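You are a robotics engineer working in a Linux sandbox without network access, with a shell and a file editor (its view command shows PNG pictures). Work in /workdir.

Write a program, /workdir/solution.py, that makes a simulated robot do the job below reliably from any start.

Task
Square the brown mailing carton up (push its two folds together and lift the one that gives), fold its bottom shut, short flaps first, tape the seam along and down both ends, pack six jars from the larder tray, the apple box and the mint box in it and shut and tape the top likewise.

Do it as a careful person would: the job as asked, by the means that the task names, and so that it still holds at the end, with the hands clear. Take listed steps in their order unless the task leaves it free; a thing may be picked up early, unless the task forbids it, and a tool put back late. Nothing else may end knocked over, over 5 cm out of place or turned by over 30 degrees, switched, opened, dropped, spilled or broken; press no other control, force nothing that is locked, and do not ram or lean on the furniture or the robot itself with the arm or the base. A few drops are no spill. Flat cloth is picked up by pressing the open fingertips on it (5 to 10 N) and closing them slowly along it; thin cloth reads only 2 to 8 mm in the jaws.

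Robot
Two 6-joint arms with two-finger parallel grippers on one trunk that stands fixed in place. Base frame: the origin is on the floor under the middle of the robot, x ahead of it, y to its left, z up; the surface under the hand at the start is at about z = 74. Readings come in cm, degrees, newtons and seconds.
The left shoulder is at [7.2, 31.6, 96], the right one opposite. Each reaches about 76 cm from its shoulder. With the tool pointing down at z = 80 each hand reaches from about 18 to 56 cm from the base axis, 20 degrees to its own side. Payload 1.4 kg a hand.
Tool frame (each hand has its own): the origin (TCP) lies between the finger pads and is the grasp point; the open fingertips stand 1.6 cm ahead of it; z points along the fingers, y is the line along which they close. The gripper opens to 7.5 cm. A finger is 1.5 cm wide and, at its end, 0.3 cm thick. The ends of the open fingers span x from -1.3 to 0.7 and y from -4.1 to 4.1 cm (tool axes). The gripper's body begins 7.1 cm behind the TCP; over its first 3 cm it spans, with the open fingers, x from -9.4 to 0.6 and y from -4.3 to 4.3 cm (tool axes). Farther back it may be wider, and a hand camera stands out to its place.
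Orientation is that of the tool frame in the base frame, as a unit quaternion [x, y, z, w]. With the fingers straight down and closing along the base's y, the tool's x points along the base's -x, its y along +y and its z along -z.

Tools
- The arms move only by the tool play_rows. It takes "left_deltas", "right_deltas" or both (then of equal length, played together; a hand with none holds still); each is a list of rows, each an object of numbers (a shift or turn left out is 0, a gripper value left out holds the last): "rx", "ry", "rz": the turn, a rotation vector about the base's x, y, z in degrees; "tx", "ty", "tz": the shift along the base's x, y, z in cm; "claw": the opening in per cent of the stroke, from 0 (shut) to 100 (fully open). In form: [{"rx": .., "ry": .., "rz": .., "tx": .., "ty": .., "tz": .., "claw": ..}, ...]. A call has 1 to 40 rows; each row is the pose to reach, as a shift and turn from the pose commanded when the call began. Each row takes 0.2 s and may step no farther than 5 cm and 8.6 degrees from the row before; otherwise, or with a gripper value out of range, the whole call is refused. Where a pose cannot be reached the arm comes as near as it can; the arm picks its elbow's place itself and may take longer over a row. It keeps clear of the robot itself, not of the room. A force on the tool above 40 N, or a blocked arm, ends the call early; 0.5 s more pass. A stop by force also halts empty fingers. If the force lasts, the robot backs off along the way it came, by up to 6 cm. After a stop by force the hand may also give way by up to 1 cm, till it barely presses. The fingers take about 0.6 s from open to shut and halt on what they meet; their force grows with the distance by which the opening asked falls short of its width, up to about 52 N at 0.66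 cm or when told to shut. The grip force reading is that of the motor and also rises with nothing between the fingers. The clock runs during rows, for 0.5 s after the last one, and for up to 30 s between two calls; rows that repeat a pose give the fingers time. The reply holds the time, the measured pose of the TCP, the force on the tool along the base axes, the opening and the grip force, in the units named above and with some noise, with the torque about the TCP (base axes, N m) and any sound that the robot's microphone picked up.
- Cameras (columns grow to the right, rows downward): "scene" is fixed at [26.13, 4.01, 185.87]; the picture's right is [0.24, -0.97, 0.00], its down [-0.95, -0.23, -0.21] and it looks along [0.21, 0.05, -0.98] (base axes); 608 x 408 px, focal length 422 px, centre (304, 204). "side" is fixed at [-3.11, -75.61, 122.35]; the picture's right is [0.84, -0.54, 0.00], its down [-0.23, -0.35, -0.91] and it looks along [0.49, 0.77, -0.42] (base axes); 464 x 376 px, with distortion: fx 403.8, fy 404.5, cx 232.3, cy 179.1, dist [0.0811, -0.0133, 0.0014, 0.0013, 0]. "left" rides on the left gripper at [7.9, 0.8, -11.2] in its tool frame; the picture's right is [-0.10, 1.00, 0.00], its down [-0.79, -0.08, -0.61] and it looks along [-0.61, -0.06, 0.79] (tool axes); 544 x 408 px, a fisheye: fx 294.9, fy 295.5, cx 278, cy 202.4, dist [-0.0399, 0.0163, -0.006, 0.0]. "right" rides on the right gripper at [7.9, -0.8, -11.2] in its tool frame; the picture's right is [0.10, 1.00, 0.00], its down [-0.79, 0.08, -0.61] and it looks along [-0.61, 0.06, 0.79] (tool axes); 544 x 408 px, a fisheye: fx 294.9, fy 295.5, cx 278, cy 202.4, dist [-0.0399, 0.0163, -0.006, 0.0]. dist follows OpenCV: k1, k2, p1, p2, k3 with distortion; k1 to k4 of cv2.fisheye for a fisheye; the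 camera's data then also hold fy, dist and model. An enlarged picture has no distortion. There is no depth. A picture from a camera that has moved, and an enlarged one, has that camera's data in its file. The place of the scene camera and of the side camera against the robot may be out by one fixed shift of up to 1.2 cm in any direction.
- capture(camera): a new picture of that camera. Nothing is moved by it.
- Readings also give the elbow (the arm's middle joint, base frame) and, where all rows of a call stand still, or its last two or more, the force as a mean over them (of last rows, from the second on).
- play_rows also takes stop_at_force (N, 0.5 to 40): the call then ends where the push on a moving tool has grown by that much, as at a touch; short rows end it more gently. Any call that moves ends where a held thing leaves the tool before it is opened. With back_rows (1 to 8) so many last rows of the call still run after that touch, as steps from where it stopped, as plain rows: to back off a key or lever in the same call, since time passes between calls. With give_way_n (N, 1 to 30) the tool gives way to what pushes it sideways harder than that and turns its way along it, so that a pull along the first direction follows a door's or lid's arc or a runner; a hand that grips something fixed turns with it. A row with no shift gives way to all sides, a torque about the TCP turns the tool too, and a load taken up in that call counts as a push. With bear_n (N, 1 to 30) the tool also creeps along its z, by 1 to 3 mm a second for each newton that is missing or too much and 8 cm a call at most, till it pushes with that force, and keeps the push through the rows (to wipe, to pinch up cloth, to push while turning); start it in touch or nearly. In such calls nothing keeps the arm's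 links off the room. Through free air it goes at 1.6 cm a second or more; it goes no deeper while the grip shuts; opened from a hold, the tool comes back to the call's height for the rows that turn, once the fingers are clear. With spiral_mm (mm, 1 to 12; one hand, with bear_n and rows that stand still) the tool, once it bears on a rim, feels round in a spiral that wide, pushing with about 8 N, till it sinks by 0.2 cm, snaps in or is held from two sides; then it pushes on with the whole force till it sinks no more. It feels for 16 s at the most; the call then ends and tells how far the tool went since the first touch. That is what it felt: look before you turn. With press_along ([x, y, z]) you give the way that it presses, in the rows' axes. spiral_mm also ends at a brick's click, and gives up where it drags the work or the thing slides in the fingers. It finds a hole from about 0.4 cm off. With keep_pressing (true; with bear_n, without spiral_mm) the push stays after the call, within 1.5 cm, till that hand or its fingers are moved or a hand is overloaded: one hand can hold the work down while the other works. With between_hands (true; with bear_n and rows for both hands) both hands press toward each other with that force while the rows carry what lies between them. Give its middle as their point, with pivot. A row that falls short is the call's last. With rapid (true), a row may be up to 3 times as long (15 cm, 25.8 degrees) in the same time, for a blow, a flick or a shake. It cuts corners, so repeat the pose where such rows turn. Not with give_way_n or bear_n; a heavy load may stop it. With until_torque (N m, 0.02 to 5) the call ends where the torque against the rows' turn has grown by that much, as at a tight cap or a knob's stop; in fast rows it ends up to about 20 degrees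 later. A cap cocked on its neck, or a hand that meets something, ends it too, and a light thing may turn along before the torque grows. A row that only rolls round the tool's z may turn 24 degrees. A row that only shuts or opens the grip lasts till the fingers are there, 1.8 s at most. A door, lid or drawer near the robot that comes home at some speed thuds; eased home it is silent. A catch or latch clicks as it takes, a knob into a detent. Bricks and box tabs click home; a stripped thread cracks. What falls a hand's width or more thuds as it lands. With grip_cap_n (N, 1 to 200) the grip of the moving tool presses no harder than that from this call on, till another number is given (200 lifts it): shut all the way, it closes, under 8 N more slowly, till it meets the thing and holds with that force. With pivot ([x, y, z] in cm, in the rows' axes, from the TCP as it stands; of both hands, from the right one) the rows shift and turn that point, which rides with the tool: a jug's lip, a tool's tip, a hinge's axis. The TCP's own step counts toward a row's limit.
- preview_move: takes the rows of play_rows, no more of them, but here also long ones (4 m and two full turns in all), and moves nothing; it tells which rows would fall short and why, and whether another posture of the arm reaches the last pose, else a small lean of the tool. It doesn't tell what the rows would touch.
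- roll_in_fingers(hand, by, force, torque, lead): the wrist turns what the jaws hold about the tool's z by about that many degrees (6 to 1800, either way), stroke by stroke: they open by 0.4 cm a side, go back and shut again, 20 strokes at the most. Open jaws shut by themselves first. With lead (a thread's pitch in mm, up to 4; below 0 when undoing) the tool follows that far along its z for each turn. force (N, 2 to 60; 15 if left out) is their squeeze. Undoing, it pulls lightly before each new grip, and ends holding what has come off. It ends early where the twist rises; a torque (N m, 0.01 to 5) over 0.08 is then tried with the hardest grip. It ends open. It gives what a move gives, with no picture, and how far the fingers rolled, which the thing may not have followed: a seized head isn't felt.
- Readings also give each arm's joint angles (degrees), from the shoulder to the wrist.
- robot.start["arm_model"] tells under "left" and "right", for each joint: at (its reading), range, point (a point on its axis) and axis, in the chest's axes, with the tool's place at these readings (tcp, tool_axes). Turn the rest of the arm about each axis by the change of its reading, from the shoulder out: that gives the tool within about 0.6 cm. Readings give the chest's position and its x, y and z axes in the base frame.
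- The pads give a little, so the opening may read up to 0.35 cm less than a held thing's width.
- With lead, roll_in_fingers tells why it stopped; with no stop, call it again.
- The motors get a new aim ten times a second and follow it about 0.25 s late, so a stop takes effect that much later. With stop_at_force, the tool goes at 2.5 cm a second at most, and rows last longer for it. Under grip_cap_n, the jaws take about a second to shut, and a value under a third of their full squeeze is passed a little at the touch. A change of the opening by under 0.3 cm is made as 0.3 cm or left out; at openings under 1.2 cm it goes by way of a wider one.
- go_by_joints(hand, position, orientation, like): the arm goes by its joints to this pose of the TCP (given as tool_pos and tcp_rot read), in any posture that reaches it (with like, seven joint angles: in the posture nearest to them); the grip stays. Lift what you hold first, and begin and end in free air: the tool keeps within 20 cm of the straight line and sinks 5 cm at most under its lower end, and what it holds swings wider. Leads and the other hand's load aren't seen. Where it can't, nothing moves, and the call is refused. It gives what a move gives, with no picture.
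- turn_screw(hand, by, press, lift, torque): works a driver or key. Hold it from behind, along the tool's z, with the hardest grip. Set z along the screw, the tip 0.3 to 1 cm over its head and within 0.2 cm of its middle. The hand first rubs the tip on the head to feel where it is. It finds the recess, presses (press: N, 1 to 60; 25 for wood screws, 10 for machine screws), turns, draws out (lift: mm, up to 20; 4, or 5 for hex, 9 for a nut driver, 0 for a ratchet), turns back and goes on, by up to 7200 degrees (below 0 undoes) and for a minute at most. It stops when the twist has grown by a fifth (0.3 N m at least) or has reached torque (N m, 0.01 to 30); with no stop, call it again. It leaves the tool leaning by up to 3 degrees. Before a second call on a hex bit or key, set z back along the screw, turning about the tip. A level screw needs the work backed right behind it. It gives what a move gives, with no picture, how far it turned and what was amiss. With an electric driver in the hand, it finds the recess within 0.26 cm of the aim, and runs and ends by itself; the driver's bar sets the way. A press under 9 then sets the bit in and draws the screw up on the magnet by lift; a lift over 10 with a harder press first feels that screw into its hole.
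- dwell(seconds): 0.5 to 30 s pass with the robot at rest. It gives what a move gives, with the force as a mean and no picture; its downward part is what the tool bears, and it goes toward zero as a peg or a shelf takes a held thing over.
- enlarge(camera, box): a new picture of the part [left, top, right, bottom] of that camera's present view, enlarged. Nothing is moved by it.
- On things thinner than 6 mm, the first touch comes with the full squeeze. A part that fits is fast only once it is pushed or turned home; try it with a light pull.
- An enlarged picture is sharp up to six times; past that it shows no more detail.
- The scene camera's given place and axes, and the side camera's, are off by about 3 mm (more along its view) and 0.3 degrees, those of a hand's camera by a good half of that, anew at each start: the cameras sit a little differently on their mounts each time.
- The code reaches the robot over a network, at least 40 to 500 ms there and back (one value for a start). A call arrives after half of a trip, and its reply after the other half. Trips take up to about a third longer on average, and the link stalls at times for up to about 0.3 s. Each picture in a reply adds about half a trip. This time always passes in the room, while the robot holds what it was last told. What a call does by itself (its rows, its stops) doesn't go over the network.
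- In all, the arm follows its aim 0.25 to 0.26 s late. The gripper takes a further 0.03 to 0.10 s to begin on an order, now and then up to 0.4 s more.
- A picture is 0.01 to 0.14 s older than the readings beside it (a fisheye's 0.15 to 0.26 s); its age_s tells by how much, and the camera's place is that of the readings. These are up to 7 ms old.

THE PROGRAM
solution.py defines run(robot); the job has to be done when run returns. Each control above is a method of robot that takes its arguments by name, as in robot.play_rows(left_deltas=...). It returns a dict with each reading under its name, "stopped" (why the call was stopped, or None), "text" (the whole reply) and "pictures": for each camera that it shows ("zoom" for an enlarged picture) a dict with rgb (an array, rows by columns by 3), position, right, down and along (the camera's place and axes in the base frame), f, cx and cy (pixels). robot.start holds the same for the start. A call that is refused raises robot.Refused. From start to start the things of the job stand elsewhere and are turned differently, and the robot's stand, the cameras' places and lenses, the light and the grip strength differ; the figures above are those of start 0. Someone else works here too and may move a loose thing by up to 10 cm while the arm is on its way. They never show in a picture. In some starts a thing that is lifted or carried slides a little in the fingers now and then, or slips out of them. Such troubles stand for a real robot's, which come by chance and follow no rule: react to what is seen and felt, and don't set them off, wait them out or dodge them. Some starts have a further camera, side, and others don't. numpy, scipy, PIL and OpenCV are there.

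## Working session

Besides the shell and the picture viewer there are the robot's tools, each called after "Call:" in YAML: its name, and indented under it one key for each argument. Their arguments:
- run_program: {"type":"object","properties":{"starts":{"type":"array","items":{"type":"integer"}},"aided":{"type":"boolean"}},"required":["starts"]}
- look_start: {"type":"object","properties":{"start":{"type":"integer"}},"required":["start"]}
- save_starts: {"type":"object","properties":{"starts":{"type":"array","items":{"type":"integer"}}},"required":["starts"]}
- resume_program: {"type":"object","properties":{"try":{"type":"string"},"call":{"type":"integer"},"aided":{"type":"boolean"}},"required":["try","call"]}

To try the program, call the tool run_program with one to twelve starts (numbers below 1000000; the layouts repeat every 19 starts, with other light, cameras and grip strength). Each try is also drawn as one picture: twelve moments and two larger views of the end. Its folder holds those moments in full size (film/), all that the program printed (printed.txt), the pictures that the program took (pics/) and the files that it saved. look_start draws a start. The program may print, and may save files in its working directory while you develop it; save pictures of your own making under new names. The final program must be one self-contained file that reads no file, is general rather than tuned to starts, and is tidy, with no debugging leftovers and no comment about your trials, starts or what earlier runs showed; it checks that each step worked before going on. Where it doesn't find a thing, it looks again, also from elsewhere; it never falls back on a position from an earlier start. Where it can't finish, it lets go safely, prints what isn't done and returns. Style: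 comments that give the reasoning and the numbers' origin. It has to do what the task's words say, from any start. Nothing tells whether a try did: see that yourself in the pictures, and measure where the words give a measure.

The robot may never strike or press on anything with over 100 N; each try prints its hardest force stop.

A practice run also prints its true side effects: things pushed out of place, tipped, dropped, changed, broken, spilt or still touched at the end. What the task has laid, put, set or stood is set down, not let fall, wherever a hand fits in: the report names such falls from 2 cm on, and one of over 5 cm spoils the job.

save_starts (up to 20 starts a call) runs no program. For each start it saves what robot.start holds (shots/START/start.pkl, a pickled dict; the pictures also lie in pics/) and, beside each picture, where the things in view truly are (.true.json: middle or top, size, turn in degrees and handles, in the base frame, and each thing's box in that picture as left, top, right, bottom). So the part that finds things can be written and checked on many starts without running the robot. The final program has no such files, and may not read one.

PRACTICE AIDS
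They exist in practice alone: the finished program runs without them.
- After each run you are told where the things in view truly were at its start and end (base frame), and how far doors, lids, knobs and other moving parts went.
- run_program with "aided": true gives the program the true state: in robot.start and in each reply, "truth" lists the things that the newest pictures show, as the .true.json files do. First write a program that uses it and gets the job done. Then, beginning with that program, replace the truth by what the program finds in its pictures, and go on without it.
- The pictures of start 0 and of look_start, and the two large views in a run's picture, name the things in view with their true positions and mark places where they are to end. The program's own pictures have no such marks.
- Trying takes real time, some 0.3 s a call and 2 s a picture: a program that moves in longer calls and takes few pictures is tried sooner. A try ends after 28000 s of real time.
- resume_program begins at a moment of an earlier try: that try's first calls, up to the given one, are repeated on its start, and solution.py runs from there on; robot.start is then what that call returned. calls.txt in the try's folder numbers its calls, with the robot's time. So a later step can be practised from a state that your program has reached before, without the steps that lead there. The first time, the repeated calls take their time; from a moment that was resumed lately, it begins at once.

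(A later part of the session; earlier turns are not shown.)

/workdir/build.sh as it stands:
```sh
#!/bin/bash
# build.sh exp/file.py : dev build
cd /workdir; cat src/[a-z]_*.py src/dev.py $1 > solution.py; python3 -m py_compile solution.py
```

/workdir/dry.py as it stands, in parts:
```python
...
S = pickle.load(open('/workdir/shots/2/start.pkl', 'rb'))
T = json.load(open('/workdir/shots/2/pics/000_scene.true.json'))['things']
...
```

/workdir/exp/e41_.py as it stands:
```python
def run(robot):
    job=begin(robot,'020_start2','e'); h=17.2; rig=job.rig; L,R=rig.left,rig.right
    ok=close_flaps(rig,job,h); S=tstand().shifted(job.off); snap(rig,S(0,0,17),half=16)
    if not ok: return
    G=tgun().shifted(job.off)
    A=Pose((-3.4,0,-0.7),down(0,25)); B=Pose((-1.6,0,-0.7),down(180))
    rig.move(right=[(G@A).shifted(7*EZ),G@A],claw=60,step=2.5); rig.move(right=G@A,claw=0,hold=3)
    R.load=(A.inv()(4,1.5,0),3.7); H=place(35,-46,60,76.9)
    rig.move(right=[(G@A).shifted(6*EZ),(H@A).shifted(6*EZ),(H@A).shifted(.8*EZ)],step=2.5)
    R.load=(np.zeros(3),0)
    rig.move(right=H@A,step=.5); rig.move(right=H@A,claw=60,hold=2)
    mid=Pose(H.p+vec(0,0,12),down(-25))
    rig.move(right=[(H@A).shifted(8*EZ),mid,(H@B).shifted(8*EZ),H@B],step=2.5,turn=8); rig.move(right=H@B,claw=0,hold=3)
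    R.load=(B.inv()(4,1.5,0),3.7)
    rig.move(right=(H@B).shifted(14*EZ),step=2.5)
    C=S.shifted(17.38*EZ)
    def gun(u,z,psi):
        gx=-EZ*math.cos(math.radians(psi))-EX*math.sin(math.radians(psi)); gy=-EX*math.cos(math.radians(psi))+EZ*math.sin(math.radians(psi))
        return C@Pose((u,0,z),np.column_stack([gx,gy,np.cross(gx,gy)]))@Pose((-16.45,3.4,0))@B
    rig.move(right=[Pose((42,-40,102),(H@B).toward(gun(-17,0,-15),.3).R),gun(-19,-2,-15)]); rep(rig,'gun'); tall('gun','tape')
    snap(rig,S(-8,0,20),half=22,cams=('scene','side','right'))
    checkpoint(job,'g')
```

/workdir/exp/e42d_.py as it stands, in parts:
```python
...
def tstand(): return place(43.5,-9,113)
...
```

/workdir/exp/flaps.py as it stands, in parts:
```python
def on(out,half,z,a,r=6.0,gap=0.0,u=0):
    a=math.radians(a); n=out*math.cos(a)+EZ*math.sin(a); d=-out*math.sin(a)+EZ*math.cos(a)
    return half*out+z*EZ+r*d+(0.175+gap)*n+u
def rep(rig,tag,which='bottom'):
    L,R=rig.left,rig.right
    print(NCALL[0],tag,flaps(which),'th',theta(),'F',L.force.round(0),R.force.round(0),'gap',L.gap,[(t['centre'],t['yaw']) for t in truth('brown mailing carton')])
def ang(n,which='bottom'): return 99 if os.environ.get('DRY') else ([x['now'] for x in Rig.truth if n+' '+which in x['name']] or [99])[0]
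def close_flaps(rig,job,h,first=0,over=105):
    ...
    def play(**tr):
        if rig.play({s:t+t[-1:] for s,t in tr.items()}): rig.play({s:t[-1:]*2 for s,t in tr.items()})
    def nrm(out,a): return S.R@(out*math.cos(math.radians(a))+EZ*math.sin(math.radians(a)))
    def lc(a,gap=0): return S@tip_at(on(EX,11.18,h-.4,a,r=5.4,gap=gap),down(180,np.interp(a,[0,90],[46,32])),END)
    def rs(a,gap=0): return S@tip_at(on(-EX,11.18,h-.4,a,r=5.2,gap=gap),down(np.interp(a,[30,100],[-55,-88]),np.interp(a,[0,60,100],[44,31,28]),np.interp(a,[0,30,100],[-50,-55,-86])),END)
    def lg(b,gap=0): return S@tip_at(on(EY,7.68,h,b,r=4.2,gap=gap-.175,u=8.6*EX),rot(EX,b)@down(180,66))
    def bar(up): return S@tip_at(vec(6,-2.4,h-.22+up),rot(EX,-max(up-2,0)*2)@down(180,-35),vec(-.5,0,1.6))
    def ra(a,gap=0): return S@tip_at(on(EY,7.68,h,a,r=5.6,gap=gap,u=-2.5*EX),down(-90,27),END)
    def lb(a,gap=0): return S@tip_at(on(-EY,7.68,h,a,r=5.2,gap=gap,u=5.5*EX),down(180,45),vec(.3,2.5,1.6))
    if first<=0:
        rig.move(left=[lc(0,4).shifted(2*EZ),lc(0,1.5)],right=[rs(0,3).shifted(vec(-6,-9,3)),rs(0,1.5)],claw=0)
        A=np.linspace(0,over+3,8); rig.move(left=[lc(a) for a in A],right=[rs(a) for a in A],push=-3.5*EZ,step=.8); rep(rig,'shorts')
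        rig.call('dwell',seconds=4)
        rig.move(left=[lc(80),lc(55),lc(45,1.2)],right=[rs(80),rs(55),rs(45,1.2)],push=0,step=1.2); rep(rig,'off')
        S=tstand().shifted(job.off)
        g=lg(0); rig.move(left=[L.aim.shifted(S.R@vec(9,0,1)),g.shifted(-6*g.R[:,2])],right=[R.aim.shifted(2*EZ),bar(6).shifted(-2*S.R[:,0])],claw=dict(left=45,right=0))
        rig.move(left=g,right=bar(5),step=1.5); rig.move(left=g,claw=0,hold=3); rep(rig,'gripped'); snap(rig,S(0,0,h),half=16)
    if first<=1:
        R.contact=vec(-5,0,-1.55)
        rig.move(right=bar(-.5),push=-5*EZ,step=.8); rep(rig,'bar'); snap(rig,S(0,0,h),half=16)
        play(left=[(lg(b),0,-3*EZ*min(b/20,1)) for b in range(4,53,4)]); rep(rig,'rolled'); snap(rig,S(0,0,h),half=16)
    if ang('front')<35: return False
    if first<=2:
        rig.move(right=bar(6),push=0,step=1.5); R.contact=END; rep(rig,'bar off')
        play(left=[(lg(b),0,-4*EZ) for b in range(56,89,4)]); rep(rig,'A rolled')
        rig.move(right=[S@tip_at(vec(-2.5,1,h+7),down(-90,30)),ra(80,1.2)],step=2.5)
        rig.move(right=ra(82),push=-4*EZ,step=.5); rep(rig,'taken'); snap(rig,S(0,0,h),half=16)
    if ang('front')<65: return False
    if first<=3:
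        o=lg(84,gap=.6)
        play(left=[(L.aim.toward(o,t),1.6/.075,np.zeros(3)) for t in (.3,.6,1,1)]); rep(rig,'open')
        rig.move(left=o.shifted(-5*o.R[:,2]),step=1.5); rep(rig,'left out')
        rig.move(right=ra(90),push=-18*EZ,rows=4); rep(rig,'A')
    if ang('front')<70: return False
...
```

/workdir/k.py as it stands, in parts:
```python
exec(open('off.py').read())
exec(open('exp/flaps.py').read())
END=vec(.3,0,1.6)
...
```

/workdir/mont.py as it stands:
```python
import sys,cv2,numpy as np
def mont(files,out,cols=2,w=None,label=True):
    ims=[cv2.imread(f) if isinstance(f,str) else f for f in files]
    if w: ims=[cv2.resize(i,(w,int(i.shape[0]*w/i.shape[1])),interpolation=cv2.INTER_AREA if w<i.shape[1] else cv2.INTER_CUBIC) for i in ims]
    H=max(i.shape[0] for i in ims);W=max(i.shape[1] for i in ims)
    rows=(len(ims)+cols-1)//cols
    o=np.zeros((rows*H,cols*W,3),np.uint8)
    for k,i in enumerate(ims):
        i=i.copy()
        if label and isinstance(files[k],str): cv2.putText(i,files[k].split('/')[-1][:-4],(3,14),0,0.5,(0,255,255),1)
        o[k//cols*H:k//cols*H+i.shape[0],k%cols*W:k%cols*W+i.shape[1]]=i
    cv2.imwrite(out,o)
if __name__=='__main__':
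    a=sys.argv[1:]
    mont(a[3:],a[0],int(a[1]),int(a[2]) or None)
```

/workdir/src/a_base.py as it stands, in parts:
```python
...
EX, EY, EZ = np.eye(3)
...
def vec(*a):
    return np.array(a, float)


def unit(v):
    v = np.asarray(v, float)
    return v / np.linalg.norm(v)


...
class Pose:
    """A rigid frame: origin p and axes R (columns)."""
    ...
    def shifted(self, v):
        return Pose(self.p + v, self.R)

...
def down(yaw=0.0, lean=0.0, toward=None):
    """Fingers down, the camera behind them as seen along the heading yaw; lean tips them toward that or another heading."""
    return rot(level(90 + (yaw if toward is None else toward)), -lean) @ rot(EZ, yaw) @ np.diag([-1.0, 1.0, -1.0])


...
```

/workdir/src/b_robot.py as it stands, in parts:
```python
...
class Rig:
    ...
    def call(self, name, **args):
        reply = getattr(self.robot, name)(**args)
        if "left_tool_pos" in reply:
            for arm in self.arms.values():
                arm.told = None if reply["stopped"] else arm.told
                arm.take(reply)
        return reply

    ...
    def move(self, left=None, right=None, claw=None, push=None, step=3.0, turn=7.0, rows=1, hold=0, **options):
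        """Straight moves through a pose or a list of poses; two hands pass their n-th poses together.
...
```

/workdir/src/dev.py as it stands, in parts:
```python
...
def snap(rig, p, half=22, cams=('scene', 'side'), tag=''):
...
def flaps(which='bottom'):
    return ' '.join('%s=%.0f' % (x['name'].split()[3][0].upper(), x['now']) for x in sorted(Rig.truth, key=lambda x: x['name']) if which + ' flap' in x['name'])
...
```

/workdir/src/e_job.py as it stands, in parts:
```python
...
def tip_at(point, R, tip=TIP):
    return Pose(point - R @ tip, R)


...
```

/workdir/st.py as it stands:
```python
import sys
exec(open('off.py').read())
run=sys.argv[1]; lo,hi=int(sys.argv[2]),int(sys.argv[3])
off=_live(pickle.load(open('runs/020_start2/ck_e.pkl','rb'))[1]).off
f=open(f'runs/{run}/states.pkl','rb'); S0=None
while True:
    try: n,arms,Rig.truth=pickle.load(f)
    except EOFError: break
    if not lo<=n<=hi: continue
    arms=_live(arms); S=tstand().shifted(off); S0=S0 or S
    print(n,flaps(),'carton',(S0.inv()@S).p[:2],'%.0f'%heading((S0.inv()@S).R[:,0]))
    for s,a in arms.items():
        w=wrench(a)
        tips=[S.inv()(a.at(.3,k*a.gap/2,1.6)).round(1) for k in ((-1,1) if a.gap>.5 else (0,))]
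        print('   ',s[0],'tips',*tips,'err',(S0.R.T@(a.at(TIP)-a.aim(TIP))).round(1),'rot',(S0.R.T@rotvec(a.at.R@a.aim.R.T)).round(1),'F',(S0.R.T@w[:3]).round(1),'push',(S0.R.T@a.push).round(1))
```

```bash
cd /workdir && python3 st.py 041_start2 85 91; cat runs/041_start2/calls.txt | sed -n 84,92p; ls runs/041_start2/film runs/041_start2/*.png
```

```text
85 F=1 R=-0 carton [0. 0.] -0
    l tips [54.   2.4 24.3] [57.4  1.  24.4] err [ 0.1  0.  -0. ] rot [-0.2 -0.2  0.2] F [ 4.5  9.1 -5.4] push [0. 0. 0.]
    r tips [-20.8  27.8  22.4] [-13.3  27.4  22.4] err [ 0.  -0.1  0. ] rot [-0.1 -0.1  0.2] F [ 0.1 -4.7  2.2] push [0. 0. 0.]
86 F=1 R=-0 carton [0. 0.] -0
    l tips [54.   2.4 24.3] [57.5  1.  24.4] err [ 0.2  0.  -0. ] rot [-0.2 -0.2  0.3] F [ 6.1  9.7 -5.3] push [0. 0. 0.]
    r tips [-20.8  27.8  22.4] [-13.3  27.4  22.4] err [ 0.  -0.1  0. ] rot [-0.1 -0.1  0.2] F [-0.  -5.   2.6] push [0. 0. 0.]
87 B=0 F=1 L=0 R=-0 carton [0. 0.] -0
    l tips [13.   0.1 22.2] err [0.1 0.1 0. ] rot [ 0.3 -0.1  0.1] F [ 3.5  2.3 -0.1] push [0. 0. 0.]
    r tips [-12.7   0.2  22. ] err [ 0.1  0.2 -0. ] rot [ 0.4 -0.  -0. ] F [ 4.8  5.7 -1.7] push [0. 0. 0.]
88 B=-1 F=1 L=13 R=48 carton [-5.04 -0.36] 4
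    l tips [11.5 -0.4 15.8] err [ 0.5 -0.   0.5] rot [-0.1 -0.4  0.7] F [20.1  9.8  6. ] push [ 0.   0.  -3.5]
    r tips [-1.3  1.  14.8] err [-0.3  0.5 -0.5] rot [1.6 0.8 0.2] F [-0.7 -8.9  1. ] push [ 0.   0.  -3.5]
89 B=-1 F=1 L=13 R=48 carton [-5.04 -0.36] 4
    l tips [11.5 -0.4 15.8] err [0.5 0.  0.5] rot [-0.1 -0.4  0.7] F [20.4 10.   5.8] push [ 0.   0.  -3.5]
    r tips [-1.2  1.1 14.7] err [-0.2  0.7 -0.7] rot [1.8 0.6 0.1] F [ 0.3 -5.5 -1.1] push [ 0.   0.  -3.5]
90 B=-1 F=1 L=7 R=48 carton [-5.63 -0.22] 4
    l tips [13.8 -0.6 21.5] err [-0.1  0.1 -0. ] rot [ 0.1 -0.  -0. ] F [-6.1 -1.3  1.7] push [0. 0. 0.]
    r tips [-2.8  0.5 21.2] err [-0.   0.1 -0.3] rot [ 0.2  0.1 -0.4] F [ 2.8  7.9 -6.6] push [0. 0. 0.]
91 B=-1 F=1 L=7 R=48 carton [-5.63 -0.22] 4
    l tips [14.5  9.4 23.3] [14.5  6.  23.3] err [0.2 0.  0. ] rot [-0.3 -0.1 -0. ] F [8.8 4.1 1.5] push [0. 0. 0.]
    r tips [ 4.5 -2.3 23.3] err [-0.1 -0.  -0.1] rot [-0.1  0.2  0.3] F [ -7.7 -18.3   6.4] push [0. 0. 0.]
84 163.4 s play_rows
85 167.9 s play_rows
86 169.3 s dwell
87 174.1 s play_rows
88 178.3 s play_rows
89 183.2 s dwell
90 185.5 s play_rows
91 190.9 s play_rows
92 192.9 s play_rows
runs/041_start2/film.png
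runs/041_start2/s00__scene.png
runs/041_start2/s01__side.png
runs/041_start2/s02__scene.png
runs/041_start2/s03__side.png
runs/041_start2/s04__scene.png
runs/041_start2/s05__side.png
runs/041_start2/s06__scene.png
runs/041_start2/s07__side.png

runs/041_start2/film:
00_0s.png
01_17s.png
02_32s.png
03_49s.png
04_69s.png
05_80s.png
06_96s.png
07_109s.png
08_133s.png
09_158s.png
10_178s.png
11_206s.png
```

View /workdir/runs/041_start2/film.png

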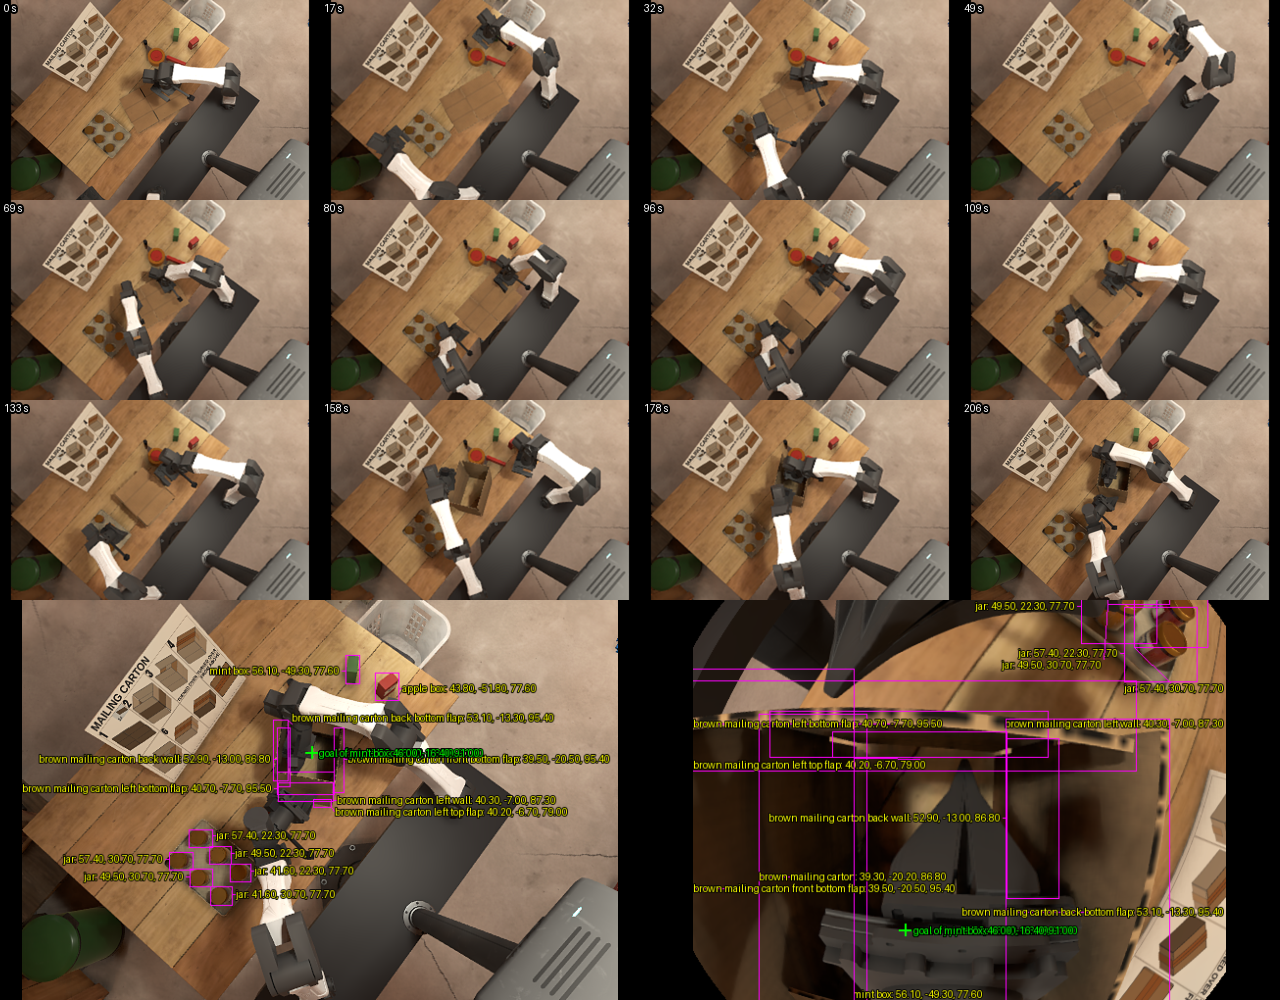

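```bash
cd /workdir
python3 - <<'E'
s=open('exp/flaps.py').read()
a=s.index("    def rs(a,gap=0)"); b=s.index("    def lg(")
s=s[:a]+"""    def rg(up=0): return S@tip_at(on(-EX,11.18,h-.4,0,r=5+up,gap=-.175,u=1*EY),down(-90,28))
    def rs(a,gap=0): return S@tip_at(on(-EX,11.18,h-.4,a,r=5.4,gap=gap,u=1*EY),down(-90,28),vec(.3,-2,1.6))
"""+s[b:]
a=s.index("    if first<=0:"); b=s.index("    if first<=1:")
s=s[:a]+"""    if first<=0:
        rig.move(left=[lc(0,4).shifted(2*EZ),lc(0,1.5)],right=[rg(4.5).shifted(vec(-3,-7,0)),rg(4.2)],claw=dict(left=0,right=4/.075))
        rig.move(right=rg(),step=1.5); rig.move(right=rg(),claw=0,hold=3); rep(rig,'far gripped')
        A=np.arange(-6,over+6,5); F=[nrm(EX,a)*np.clip((a+4)/25,0,1)*3.5 for a in A]
        play(left=[(lc(a),0,-f) for a,f in zip(A,F)],right=[(R.aim,0,f*(1,1,0)) for f in F]); rep(rig,'near')
        rig.move(right=R.aim,push=0,hold=12)
        rig.move(left=[lc(80),lc(55),lc(45,1.2)],push=0,step=1.2); rep(rig,'off')
        g=lg(0); rig.move(left=[L.aim.shifted(S.R@vec(9,0,1)),g.shifted(-6*g.R[:,2])],claw=45)
        rig.move(left=g,step=1.5); rig.move(left=g,claw=0,hold=3); rep(rig,'gripped')
        rig.move(right=R.aim,claw=4/.075,hold=1); R.contact=vec(.3,-2,1.6)
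        F=[nrm(-EX,a)*np.clip((a+4)/25,0,1)*3.5 for a in A]
        rig.move(right=rs(-6))
        play(right=[(rs(a),R.claw,-f) for a,f in zip(A,F)],left=[(L.aim,0,f*(1,1,0)) for f in F]); rep(rig,'far')
        rig.move(left=L.aim,push=0,hold=12)
        rig.move(right=[rs(80),rs(55),rs(45,.5).shifted(1.5*EZ)],push=0,step=1.2); rep(rig,'off')
        rig.move(right=[bar(6).shifted(-5*S.R[:,0]),bar(5)],claw=0); snap(rig,S(0,0,h),half=16)
"""+s[b:]
open('exp/flaps.py','w').write(s)
s=open('exp/e41_.py').read().replace("'020_start2'","'041_start2'")
open('exp/e41_.py','w').write(s)
E
cat exp/flaps.py exp/e41_.py > exp/e41.py && ./build.sh exp/e41.py && python3 dry.py
```

```text
dry time 101
```

Call:
resume_program:
  try: "041_start2"
  call: 86
  aided: true

```text
start 2: the program ran to its end; ended at 225 s after 25 calls; force stops 1, the hardest at 42 N; side effects: pc carton left bottom is still touched; pc carton right bottom is still touched; pc carton front bottom is still touched; pc carton back bottom is still touched; picture: runs/042_start2/film.png
truly, at the start (base frame, cm): brown mailing carton middle [42.4, 0.3, 74.2], turned -110.0 degrees; jar middle [57.4, 30.7, 77.7], turned -90.0 degrees; brown mailing carton inside top [38.4, 1.7, 81.8], turned -110.0 degrees; jar middle [57.4, 22.3, 77.7], turned -81.0 degrees; jar middle [49.5, 30.7, 77.7], turned -81.0 degrees; jar middle [49.5, 22.3, 77.7], turned -99.0 degrees; jar middle [41.6, 30.7, 77.7], turned -99.0 degrees; jar middle [41.6, 22.3, 77.7], turned -90.0 degrees; apple box middle [43.8, -51.8, 77.6], turned -102.0 degrees; mint box middle [56.1, -49.3, 77.6], turned -58.0 degrees; brown mailing carton back bottom flap middle [29.1, -10.8, 75.1], turned to 0.0 degrees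 (shut 90.0, open 0.0); brown mailing carton back wall middle [37.1, -13.8, 75.1], turned to 178.0 degrees (shut 90.0, open 0.0); brown mailing carton right bottom flap middle [28.2, -14.2, 74.4], turned to -0.0 degrees (shut 90.0, open 0.0); brown mailing carton right wall middle [35.9, -17.1, 74.4], turned to 2.0 degrees (shut 90.0, open 0.0); brown mailing carton back top flap middle [45.2, -16.8, 75.1], turned to 0.0 degrees (shut 90.0, open 0.0); brown mailing carton right top flap middle [43.6, -19.9, 74.4], turned to -0.0 degrees (shut 90.0, open 0.0)
truly, at the end (base frame, cm): brown mailing carton middle [32.4, 7.6, 85.0], turned -52.0 degrees; jar middle [57.4, 30.7, 77.7], turned -90.0 degrees; brown mailing carton inside top [36.9, 11.0, 91.7], turned -52.0 degrees; jar middle [57.4, 22.3, 77.7], turned -81.0 degrees; jar middle [49.5, 30.7, 77.7], turned -81.0 degrees; jar middle [49.5, 22.3, 77.7], turned -99.0 degrees; jar middle [41.6, 30.7, 77.7], turned -99.0 degrees; jar middle [41.6, 22.3, 77.7], turned -90.0 degrees; apple box middle [43.8, -51.8, 77.6], turned -102.0 degrees; mint box middle [56.1, -49.3, 77.6], turned -58.0 degrees; brown mailing carton right bottom flap middle [42.2, -8.3, 93.0], turned to 11.3 degrees (shut 90.0, open 0.0); brown mailing carton back bottom flap middle [43.0, -3.2, 92.8], turned to -61.6 degrees (shut 90.0, open 0.0); brown mailing carton front bottom flap middle [29.4, 5.2, 92.7], turned to -10.6 degrees (shut 90.0, open 0.0); brown mailing carton back wall middle [42.4, -3.6, 85.4], turned to 177.1 degrees (shut 90.0, open 0.0); brown mailing carton right wall middle [44.0, -6.9, 85.1], turned to 2.9 degrees (shut 90.0, open 0.0); brown mailing carton left bottom flap middle [28.0, 8.6, 92.7], turned to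 9.5 degrees (shut 90.0, open 0.0)
truly, parts that move: brown mailing carton back bottom flap turns from 90 (shut) to 0 (open) degrees: 0 at the start, -61.6 to 0.1 on the way, -61.6 at the end; brown mailing carton back wall turns from 90 (shut) to 0 (open) degrees: 178 at the start, 87.8 to 178 on the way, 177.1 at the end; brown mailing carton right bottom flap turns from 90 (shut) to 0 (open) degrees: -0 at the start, -5.6 to 12.9 on the way, 11.3 at the end; brown mailing carton right wall turns from 90 (shut) to 0 (open) degrees: 2 at the start, 2 to 92.2 on the way, 2.9 at the end; brown mailing carton back top flap turns from 90 (shut) to 0 (open) degrees: 0 at the start, 0 to 0 on the way, 0 at the end; brown mailing carton right top flap turns from 90 (shut) to 0 (open) degrees: -0 at the start, -0 to -0 on the way, -0 at the end; brown mailing carton left bottom flap turns from 90 (shut) to 0 (open) degrees: 0 at the start, 0 to 16.2 on the way, 9.5 at the end; brown mailing carton left wall turns from 90 (shut) to 0 (open) degrees: 92.2 at the start, 51.1 to 92.2 on the way, 55.7 at the end
89 far gripped B=0 F=1 L=0 R=-0 th 88.6 F [-1.  1. -0.] [-1.  0. -0.] gap 0.0 [([35.6, -11.7, 86.4], -66.0)]
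90 near B=-32 L=16 R=2 th 65.7 F [-2.  4. 23.] [-2. -1.  0.] gap 0.0 [([32.7, -14.8, 86.4], -45.0)]
92 off B=-27 L=1 R=5 th 68.6 F [ 2. -2. -1.] [-1.  1.  1.] gap 0.0 [([31.8, -12.8, 87.8], -44.0)]
95 gripped B=-24 F=-1 L=6 R=4 th 62.0 F [-0.  2.  0.] [-1.  1.  2.] gap 0.0 [([31.6, -14.1, 87.0], -38.0)]
98 far B=-24 L=4 R=-5 th 51.4 F [ 0. -1.  1.] [-4. -4. 27.] gap 0.0 [([29.1, -13.5, 86.7], -19.0)]
100 off B=-24 F=-1 L=4 R=2 th 55.7 F [ 1.  1. -0.] [-1. -0. -1.] gap 0.0 [([29.0, -14.1, 86.4], -21.0)]
[103] T : C [32.8, 8.2, 85.4] yaw -54 tilt 70; backB=-24; backW=178; frontB=-20; leftB=11; rightB=11; rightW=2
  [104] play_rows STOPPED: stopped in row 3 (right hand): the force on the tool passed its limit at 42 N (the reading
104 bar B=-24 F=-10 L=8 R=13 th 5.1 F [-2.  5.  4.] [ 1. -6. 12.] gap 0.0 [([32.7, 8.0, 85.3], -55.0)]
[106] T : C [32.7, 8.0, 85.3] yaw -55 tilt 68; backB=-24; backW=175; frontB=-11; leftB=8; rightB=13; rightW=5
107 rolled B=-62 F=-11 L=10 R=11 th 2.9 F [-1.  5.  9.] [ 0. -9. 10.] gap 0.0 [([32.4, 7.5, 85.0], -52.0)]
[109] T : C [32.4, 7.6, 85.0] yaw -52 tilt 68; backB=-62; backW=177; frontB=-11; leftB=10; rightB=11; rightW=3
[111] T : C [32.4, 7.6, 85.0] yaw -52 tilt 68; backB=-62; backW=177; frontB=-11; leftB=10; rightB=11; rightW=3
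```

```bash
cd /workdir
python3 - <<'E'
s=open('exp/flaps.py').read()
a=s.index("    def lc(a,gap=0)"); b=s.index("    def lg(")
s=s[:a]+"""    def edge(out,a,Rm,s=2.4,gap=0):
        d=Rm@unit(vec(-6.3,0,-5.6)); d=d/np.linalg.norm(d[[0,2]])
        n=S.R.T@nrm(out,a); face=on(out,11.18,h-.4,a,r=7.6-s); P=on(out,11.18,h-.4,a,r=7.6)-s*d*(1,0,1)
        if (P-face)@n<0: P=face
        return S@tip_at(P+gap*unit(out+EZ)+.8*EY,Rm,vec(np.interp(a,[30,70],[-.5,.3]),0,1.6))
    def lc(a,**k): return edge(EX,a,down(180,np.interp(a,[30,90],[12,40])),**k)
    def rs(a,**k): return edge(-EX,a,down(np.interp(a,[40,100],[-20,-70]),np.interp(a,[40,100],[22,28]),np.interp(a,[40,100],[-90,-75])),**k)
    def steep(out,a): t=math.radians(np.interp(a,[30,90],[28,0])); return -4.3*S.R@(out*math.sin(t)+EZ*math.cos(t))
"""+s[b:]
a=s.index("    if first<=0:"); b=s.index("    if first<=1:")
s=s[:a]+"""    if first<=0:
        rig.move(left=[lc(0,gap=2).shifted(5*S.R[:,0]),lc(0,s=1.6,gap=1)],right=[rs(0,gap=2).shifted(vec(-3,-7,0)),rs(0,s=1.6,gap=1)],claw=0)
        A=np.arange(0,19,3)
        play(left=[(lc(a,s=1.6+.8*a/18),0,steep(EX,a)*a/18) for a in A],right=[(rs(a,s=1.6+.8*a/18),0,steep(-EX,a)*a/18) for a in A]); rep(rig,'pinned')
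        A=np.arange(22,over+4,5)
        play(left=[(lc(a),0,steep(EX,a)) for a in A]); rep(rig,'near')
        if ang('left')<80: return False
        play(right=[(rs(a),0,steep(-EX,a)) for a in A]); rep(rig,'far')
        rig.call('dwell',seconds=2)
        rig.move(left=[lc(80),lc(55),lc(50,gap=1.5)],right=[rs(80),rs(55),rs(50,gap=1.5)],push=0,step=1.2); rep(rig,'off')
        S=tstand().shifted(job.off)
        g=lg(0); rig.move(left=[L.aim.shifted(S.R@vec(9,0,2)),g.shifted(-6*g.R[:,2])],right=[R.aim.shifted(1.5*EZ),Pose(S(-4,0,h+8),S.R@down(-110,25,-90))],claw=dict(left=45,right=0))
        rig.move(left=g,right=bar(5.5),step=1.5); rig.move(left=g,claw=0,hold=3); rep(rig,'gripped'); snap(rig,S(0,0,h),half=16)
        if ang('right')<40: return False
"""+s[b:]
open('exp/flaps.py','w').write(s)
E
cat exp/flaps.py exp/e41_.py > exp/e41.py && ./build.sh exp/e41.py && python3 dry.py
```

```text
  [92] LIMIT arms apart -1.0 at row 5/9
dry time 89
```

```bash
cd /workdir && python3 - <<'E'
s=open('exp/flaps.py').read()
s=s.replace("right=[R.aim.shifted(1.5*EZ),Pose(S(-4,0,h+8),S.R@down(-110,25,-90))]","right=[R.aim.shifted(1.5*EZ),Pose(S(-3,-1,h+8),S.R@down(-110,25,-90))]")
open('exp/flaps.py','w').write(s)
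E
cat exp/flaps.py exp/e41_.py > exp/e41.py && ./build.sh exp/e41.py && python3 dry.py v | head -20
```

```text
88 pinned F=1 R=-0 th 88.4 F [0. 0. 7.] [0. 0. 7.] gap 0.0 [([35.9, -11.8, 86.4], -67.0)]
89 near F=1 R=-0 th 88.4 F [0. 0. 7.] [0. 0. 7.] gap 0.0 [([35.9, -11.8, 86.4], -67.0)]
90 far F=1 R=-0 th 88.4 F [0. 0. 7.] [0. 0. 7.] gap 0.0 [([35.9, -11.8, 86.4], -67.0)]
  [92] LIMIT arms apart -1.0 at row 5/9
92 off F=1 R=-0 th 88.4 F [0. 0. 7.] [0. 0. 7.] gap 0.0 [([35.9, -11.8, 86.4], -67.0)]
95 gripped F=1 R=-0 th 88.4 F [0. 0. 7.] [0. 0. 7.] gap 0.0 [([35.9, -11.8, 86.4], -67.0)]
[97] T : C [35.9, -11.8, 86.4] yaw -67 tilt 90; frontB=1; frontT=1; red tape gun [53.1, -31.4, 76.9] yaw 15 tilt 0; rightB=-0; rightT=-0; rightW=88
98 bar F=1 R=-0 th 88.4 F [0. 0. 7.] [0. 0. 7.] gap 0.0 [([35.9, -11.8, 86.4], -67.0)]
[100] T : C [35.9, -11.8, 86.4] yaw -67 tilt 90; frontB=1; frontT=1; red tape gun [53.1, -31.4, 76.9] yaw 15 tilt 0; rightB=-0; rightT=-0; rightW=88
101 rolled F=1 R=-0 th 88.4 F [0. 0. 7.] [0. 0. 7.] gap 0.0 [([35.9, -11.8, 86.4], -67.0)]
[103] T : C [35.9, -11.8, 86.4] yaw -67 tilt 90; frontB=1; frontT=1; red tape gun [53.1, -31.4, 76.9] yaw 15 tilt 0; rightB=-0; rightT=-0; rightW=88
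104 bar off F=1 R=-0 th 88.4 F [0. 0. 7.] [0. 0. 7.] gap 0.0 [([35.9, -11.8, 86.4], -67.0)]
105 A rolled F=1 R=-0 th 88.4 F [0. 0. 7.] [0. 0. 7.] gap 0.0 [([35.9, -11.8, 86.4], -67.0)]
107 taken F=1 R=-0 th 88.4 F [0. 0. 7.] [0. 0. 7.] gap 0.0 [([35.9, -11.8, 86.4], -67.0)]
[109] T : C [35.9, -11.8, 86.4] yaw -67 tilt 90; frontB=1; frontT=1; red tape gun [53.1, -31.4, 76.9] yaw 15 tilt 0; rightB=-0; rightT=-0; rightW=88
110 open F=1 R=-0 th 88.4 F [0. 0. 7.] [0. 0. 7.] gap 1.6 [([35.9, -11.8, 86.4], -67.0)]
111 left out F=1 R=-0 th 88.4 F [0. 0. 7.] [0. 0. 7.] gap 1.6 [([35.9, -11.8, 86.4], -67.0)]
112 A F=1 R=-0 th 88.4 F [0. 0. 7.] [0. 0. 7.] gap 1.6 [([35.9, -11.8, 86.4], -67.0)]
115 B F=1 R=-0 th 88.4 F [0. 0. 7.] [0. 0. 7.] gap 5.0 [([35.9, -11.8, 86.4], -67.0)]
[118] T : C [35.9, -11.8, 86.4] yaw -67 tilt 90; frontB=1; frontT=1; red tape gun [53.1, -31.4, 76.9] yaw 15 tilt 0; rightB=-0; rightT=-0; rightW=88
```

```bash
cd /workdir && python3 - <<'E'
s=open('exp/flaps.py').read()
s=s.replace("rig.move(left=[lc(80),lc(55),lc(50,gap=1.5)],right=[rs(80),rs(55),rs(50,gap=1.5)],push=0,step=1.2)","rig.move(**{k:[edge(o,a,S.R.T@rig.arms[k].aim.R,gap=g) for a,g in ((80,0),(55,0),(50,1.5))] for k,o in (('left',EX),('right',-EX))},push=0,step=1.2)")
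open('exp/flaps.py','w').write(s)
E
cat exp/flaps.py exp/e41_.py > exp/e41.py && ./build.sh exp/e41.py && python3 dry.py
```

```text
dry time 87
```

Call:
resume_program:
  try: "041_start2"
  call: 86
  aided: true

```text
start 2: the program ran to its end; ended at 182 s after 5 calls; force stops 0; side effects: pc carton left is still touched; pc carton left bottom is still touched; pc carton back bottom is still touched; pc carton right bottom is still touched; picture: runs/043_start2/film.png
truly, at the start (base frame, cm): brown mailing carton middle [42.4, 0.3, 74.2], turned -110.0 degrees; jar middle [57.4, 30.7, 77.7], turned -90.0 degrees; brown mailing carton inside top [38.4, 1.7, 81.8], turned -110.0 degrees; jar middle [57.4, 22.3, 77.7], turned -81.0 degrees; jar middle [49.5, 30.7, 77.7], turned -81.0 degrees; jar middle [49.5, 22.3, 77.7], turned -99.0 degrees; jar middle [41.6, 30.7, 77.7], turned -99.0 degrees; jar middle [41.6, 22.3, 77.7], turned -90.0 degrees; apple box middle [43.8, -51.8, 77.6], turned -102.0 degrees; mint box middle [56.1, -49.3, 77.6], turned -58.0 degrees; brown mailing carton back bottom flap middle [29.1, -10.8, 75.1], turned to 0.0 degrees (shut 90.0, open 0.0); brown mailing carton back wall middle [37.1, -13.8, 75.1], turned to 178.0 degrees (shut 90.0, open 0.0); brown mailing carton right bottom flap middle [28.2, -14.2, 74.4], turned to -0.0 degrees (shut 90.0, open 0.0); brown mailing carton right wall middle [35.9, -17.1, 74.4], turned to 2.0 degrees (shut 90.0, open 0.0); brown mailing carton back top flap middle [45.2, -16.8, 75.1], turned to 0.0 degrees (shut 90.0, open 0.0); brown mailing carton right top flap middle [43.6, -19.9, 74.4], turned to -0.0 degrees (shut 90.0, open 0.0)
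truly, at the end (base frame, cm): brown mailing carton middle [32.5, -14.5, 86.4], turned -46.0 degrees; jar middle [57.4, 30.7, 77.7], turned -90.0 degrees; brown mailing carton inside top [38.0, -9.1, 90.6], turned -46.0 degrees; jar middle [57.4, 22.3, 77.7], turned -81.0 degrees; jar middle [49.5, 30.7, 77.7], turned -81.0 degrees; jar middle [49.5, 22.3, 77.7], turned -99.0 degrees; jar middle [41.6, 30.7, 77.7], turned -99.0 degrees; jar middle [41.6, 22.3, 77.7], turned -90.0 degrees; apple box middle [43.8, -51.8, 77.6], turned -102.0 degrees; mint box middle [56.1, -49.3, 77.6], turned -58.0 degrees; brown mailing carton right bottom flap middle [47.3, -19.1, 94.3], turned to 25.6 degrees (shut 90.0, open 0.0); brown mailing carton left bottom flap middle [32.4, -5.2, 94.6], turned to 9.3 degrees (shut 90.0, open 0.0); brown mailing carton left wall middle [32.2, -4.6, 86.4], turned to 58.7 degrees (shut 90.0, open 0.0); brown mailing carton back bottom flap middle [48.0, -10.2, 94.9], turned to -12.4 degrees (shut 90.0, open 0.0); brown mailing carton right wall middle [47.7, -20.7, 86.4], turned to 58.7 degrees (shut 90.0, open 0.0); brown mailing carton back wall middle [47.4, -10.8, 86.4], turned to 121.3 degrees (shut 90.0, open 0.0)
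truly, parts that move: brown mailing carton back bottom flap turns from 90 (shut) to 0 (open) degrees: 0 at the start, -12.4 to 0.1 on the way, -12.4 at the end; brown mailing carton back wall turns from 90 (shut) to 0 (open) degrees: 178 at the start, 121.3 to 178 on the way, 121.3 at the end; brown mailing carton right bottom flap turns from 90 (shut) to 0 (open) degrees: -0 at the start, -0 to 25.6 on the way, 25.6 at the end; brown mailing carton right wall turns from 90 (shut) to 0 (open) degrees: 2 at the start, 2 to 88.4 on the way, 58.7 at the end; brown mailing carton back top flap turns from 90 (shut) to 0 (open) degrees: 0 at the start, 0 to 0 on the way, 0 at the end; brown mailing carton right top flap turns from 90 (shut) to 0 (open) degrees: -0 at the start, -0 to -0 on the way, -0 at the end; brown mailing carton front bottom flap turns from 90 (shut) to 0 (open) degrees: 0.6 at the start, 0.6 to 0.6 on the way, 0.6 at the end; brown mailing carton front top flap turns from 90 (shut) to 0 (open) degrees: 1.4 at the start, 1.4 to 1.4 on the way, 1.4 at the end
88 pinned B=0 F=1 L=14 R=18 th 88.4 F [-1.  3.  6.] [-1. -2. 10.] gap 0.0 [([36.2, -11.7, 86.4], -67.0)]
89 near B=-12 L=9 R=26 th 58.7 F [-7. 10. 23.] [ 2. -3.  4.] gap 0.0 [([32.5, -14.5, 86.4], -46.0)]
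[91] T : C [32.5, -14.5, 86.4] yaw -46 tilt 90; backB=-12; backW=121; leftB=9; leftW=59; rightB=26; rightW=59
```

```bash
cd /workdir && python3 st.py 043_start2 87 89; python3 mont.py v.png 2 1300 runs/043_start2/s0*.png runs/043_start2/film/10*.png runs/043_start2/film/11*.png
```

```text
87 B=0 F=1 L=0 R=-0 carton [0. 0.] -0
    l tips [13.9  1.  23.7] err [0.1 0.2 0. ] rot [-0.3  0.   0. ] F [ 25.4  16.6 -16.8] push [0. 0. 0.]
    r tips [-14.    1.3  23.7] err [-0.   0.2 -0.2] rot [ 0.  -0.   0.3] F [  1.1  24.4 -14.1] push [0. 0. 0.]
88 B=0 F=1 L=14 R=18 carton [-0.03 -0.32] -0
    l tips [10.7  1.  22. ] err [-0.5 -0.1  0.1] rot [-0.2  1.6 -0. ] F [ 42.7  19.5 -20. ] push [-2.   0.  -3.8]
    r tips [-11.1   0.9  22.7] err [ 0.4 -0.4  0.5] rot [-1.1 -1.   0.5] F [-2.5 -8.3 13. ] push [ 2.  -0.  -3.8]
89 B=-12 L=9 R=26 carton [1.64 4.63] 21
    l tips [ 4.5 -5.  15.7] err [1.4 0.8 0.2] rot [ 2.1 -2.6 -0.3] F [11.9  2.3 17.1] push [ 0.   0.  -4.3]
    r tips [-13.6   1.1  22.4] err [-0.1 -0.3  0.1] rot [-0.5  0.  -0.1] F [-2.7 -6.7  6.9] push [ 2.  -0.  -3.8]
```

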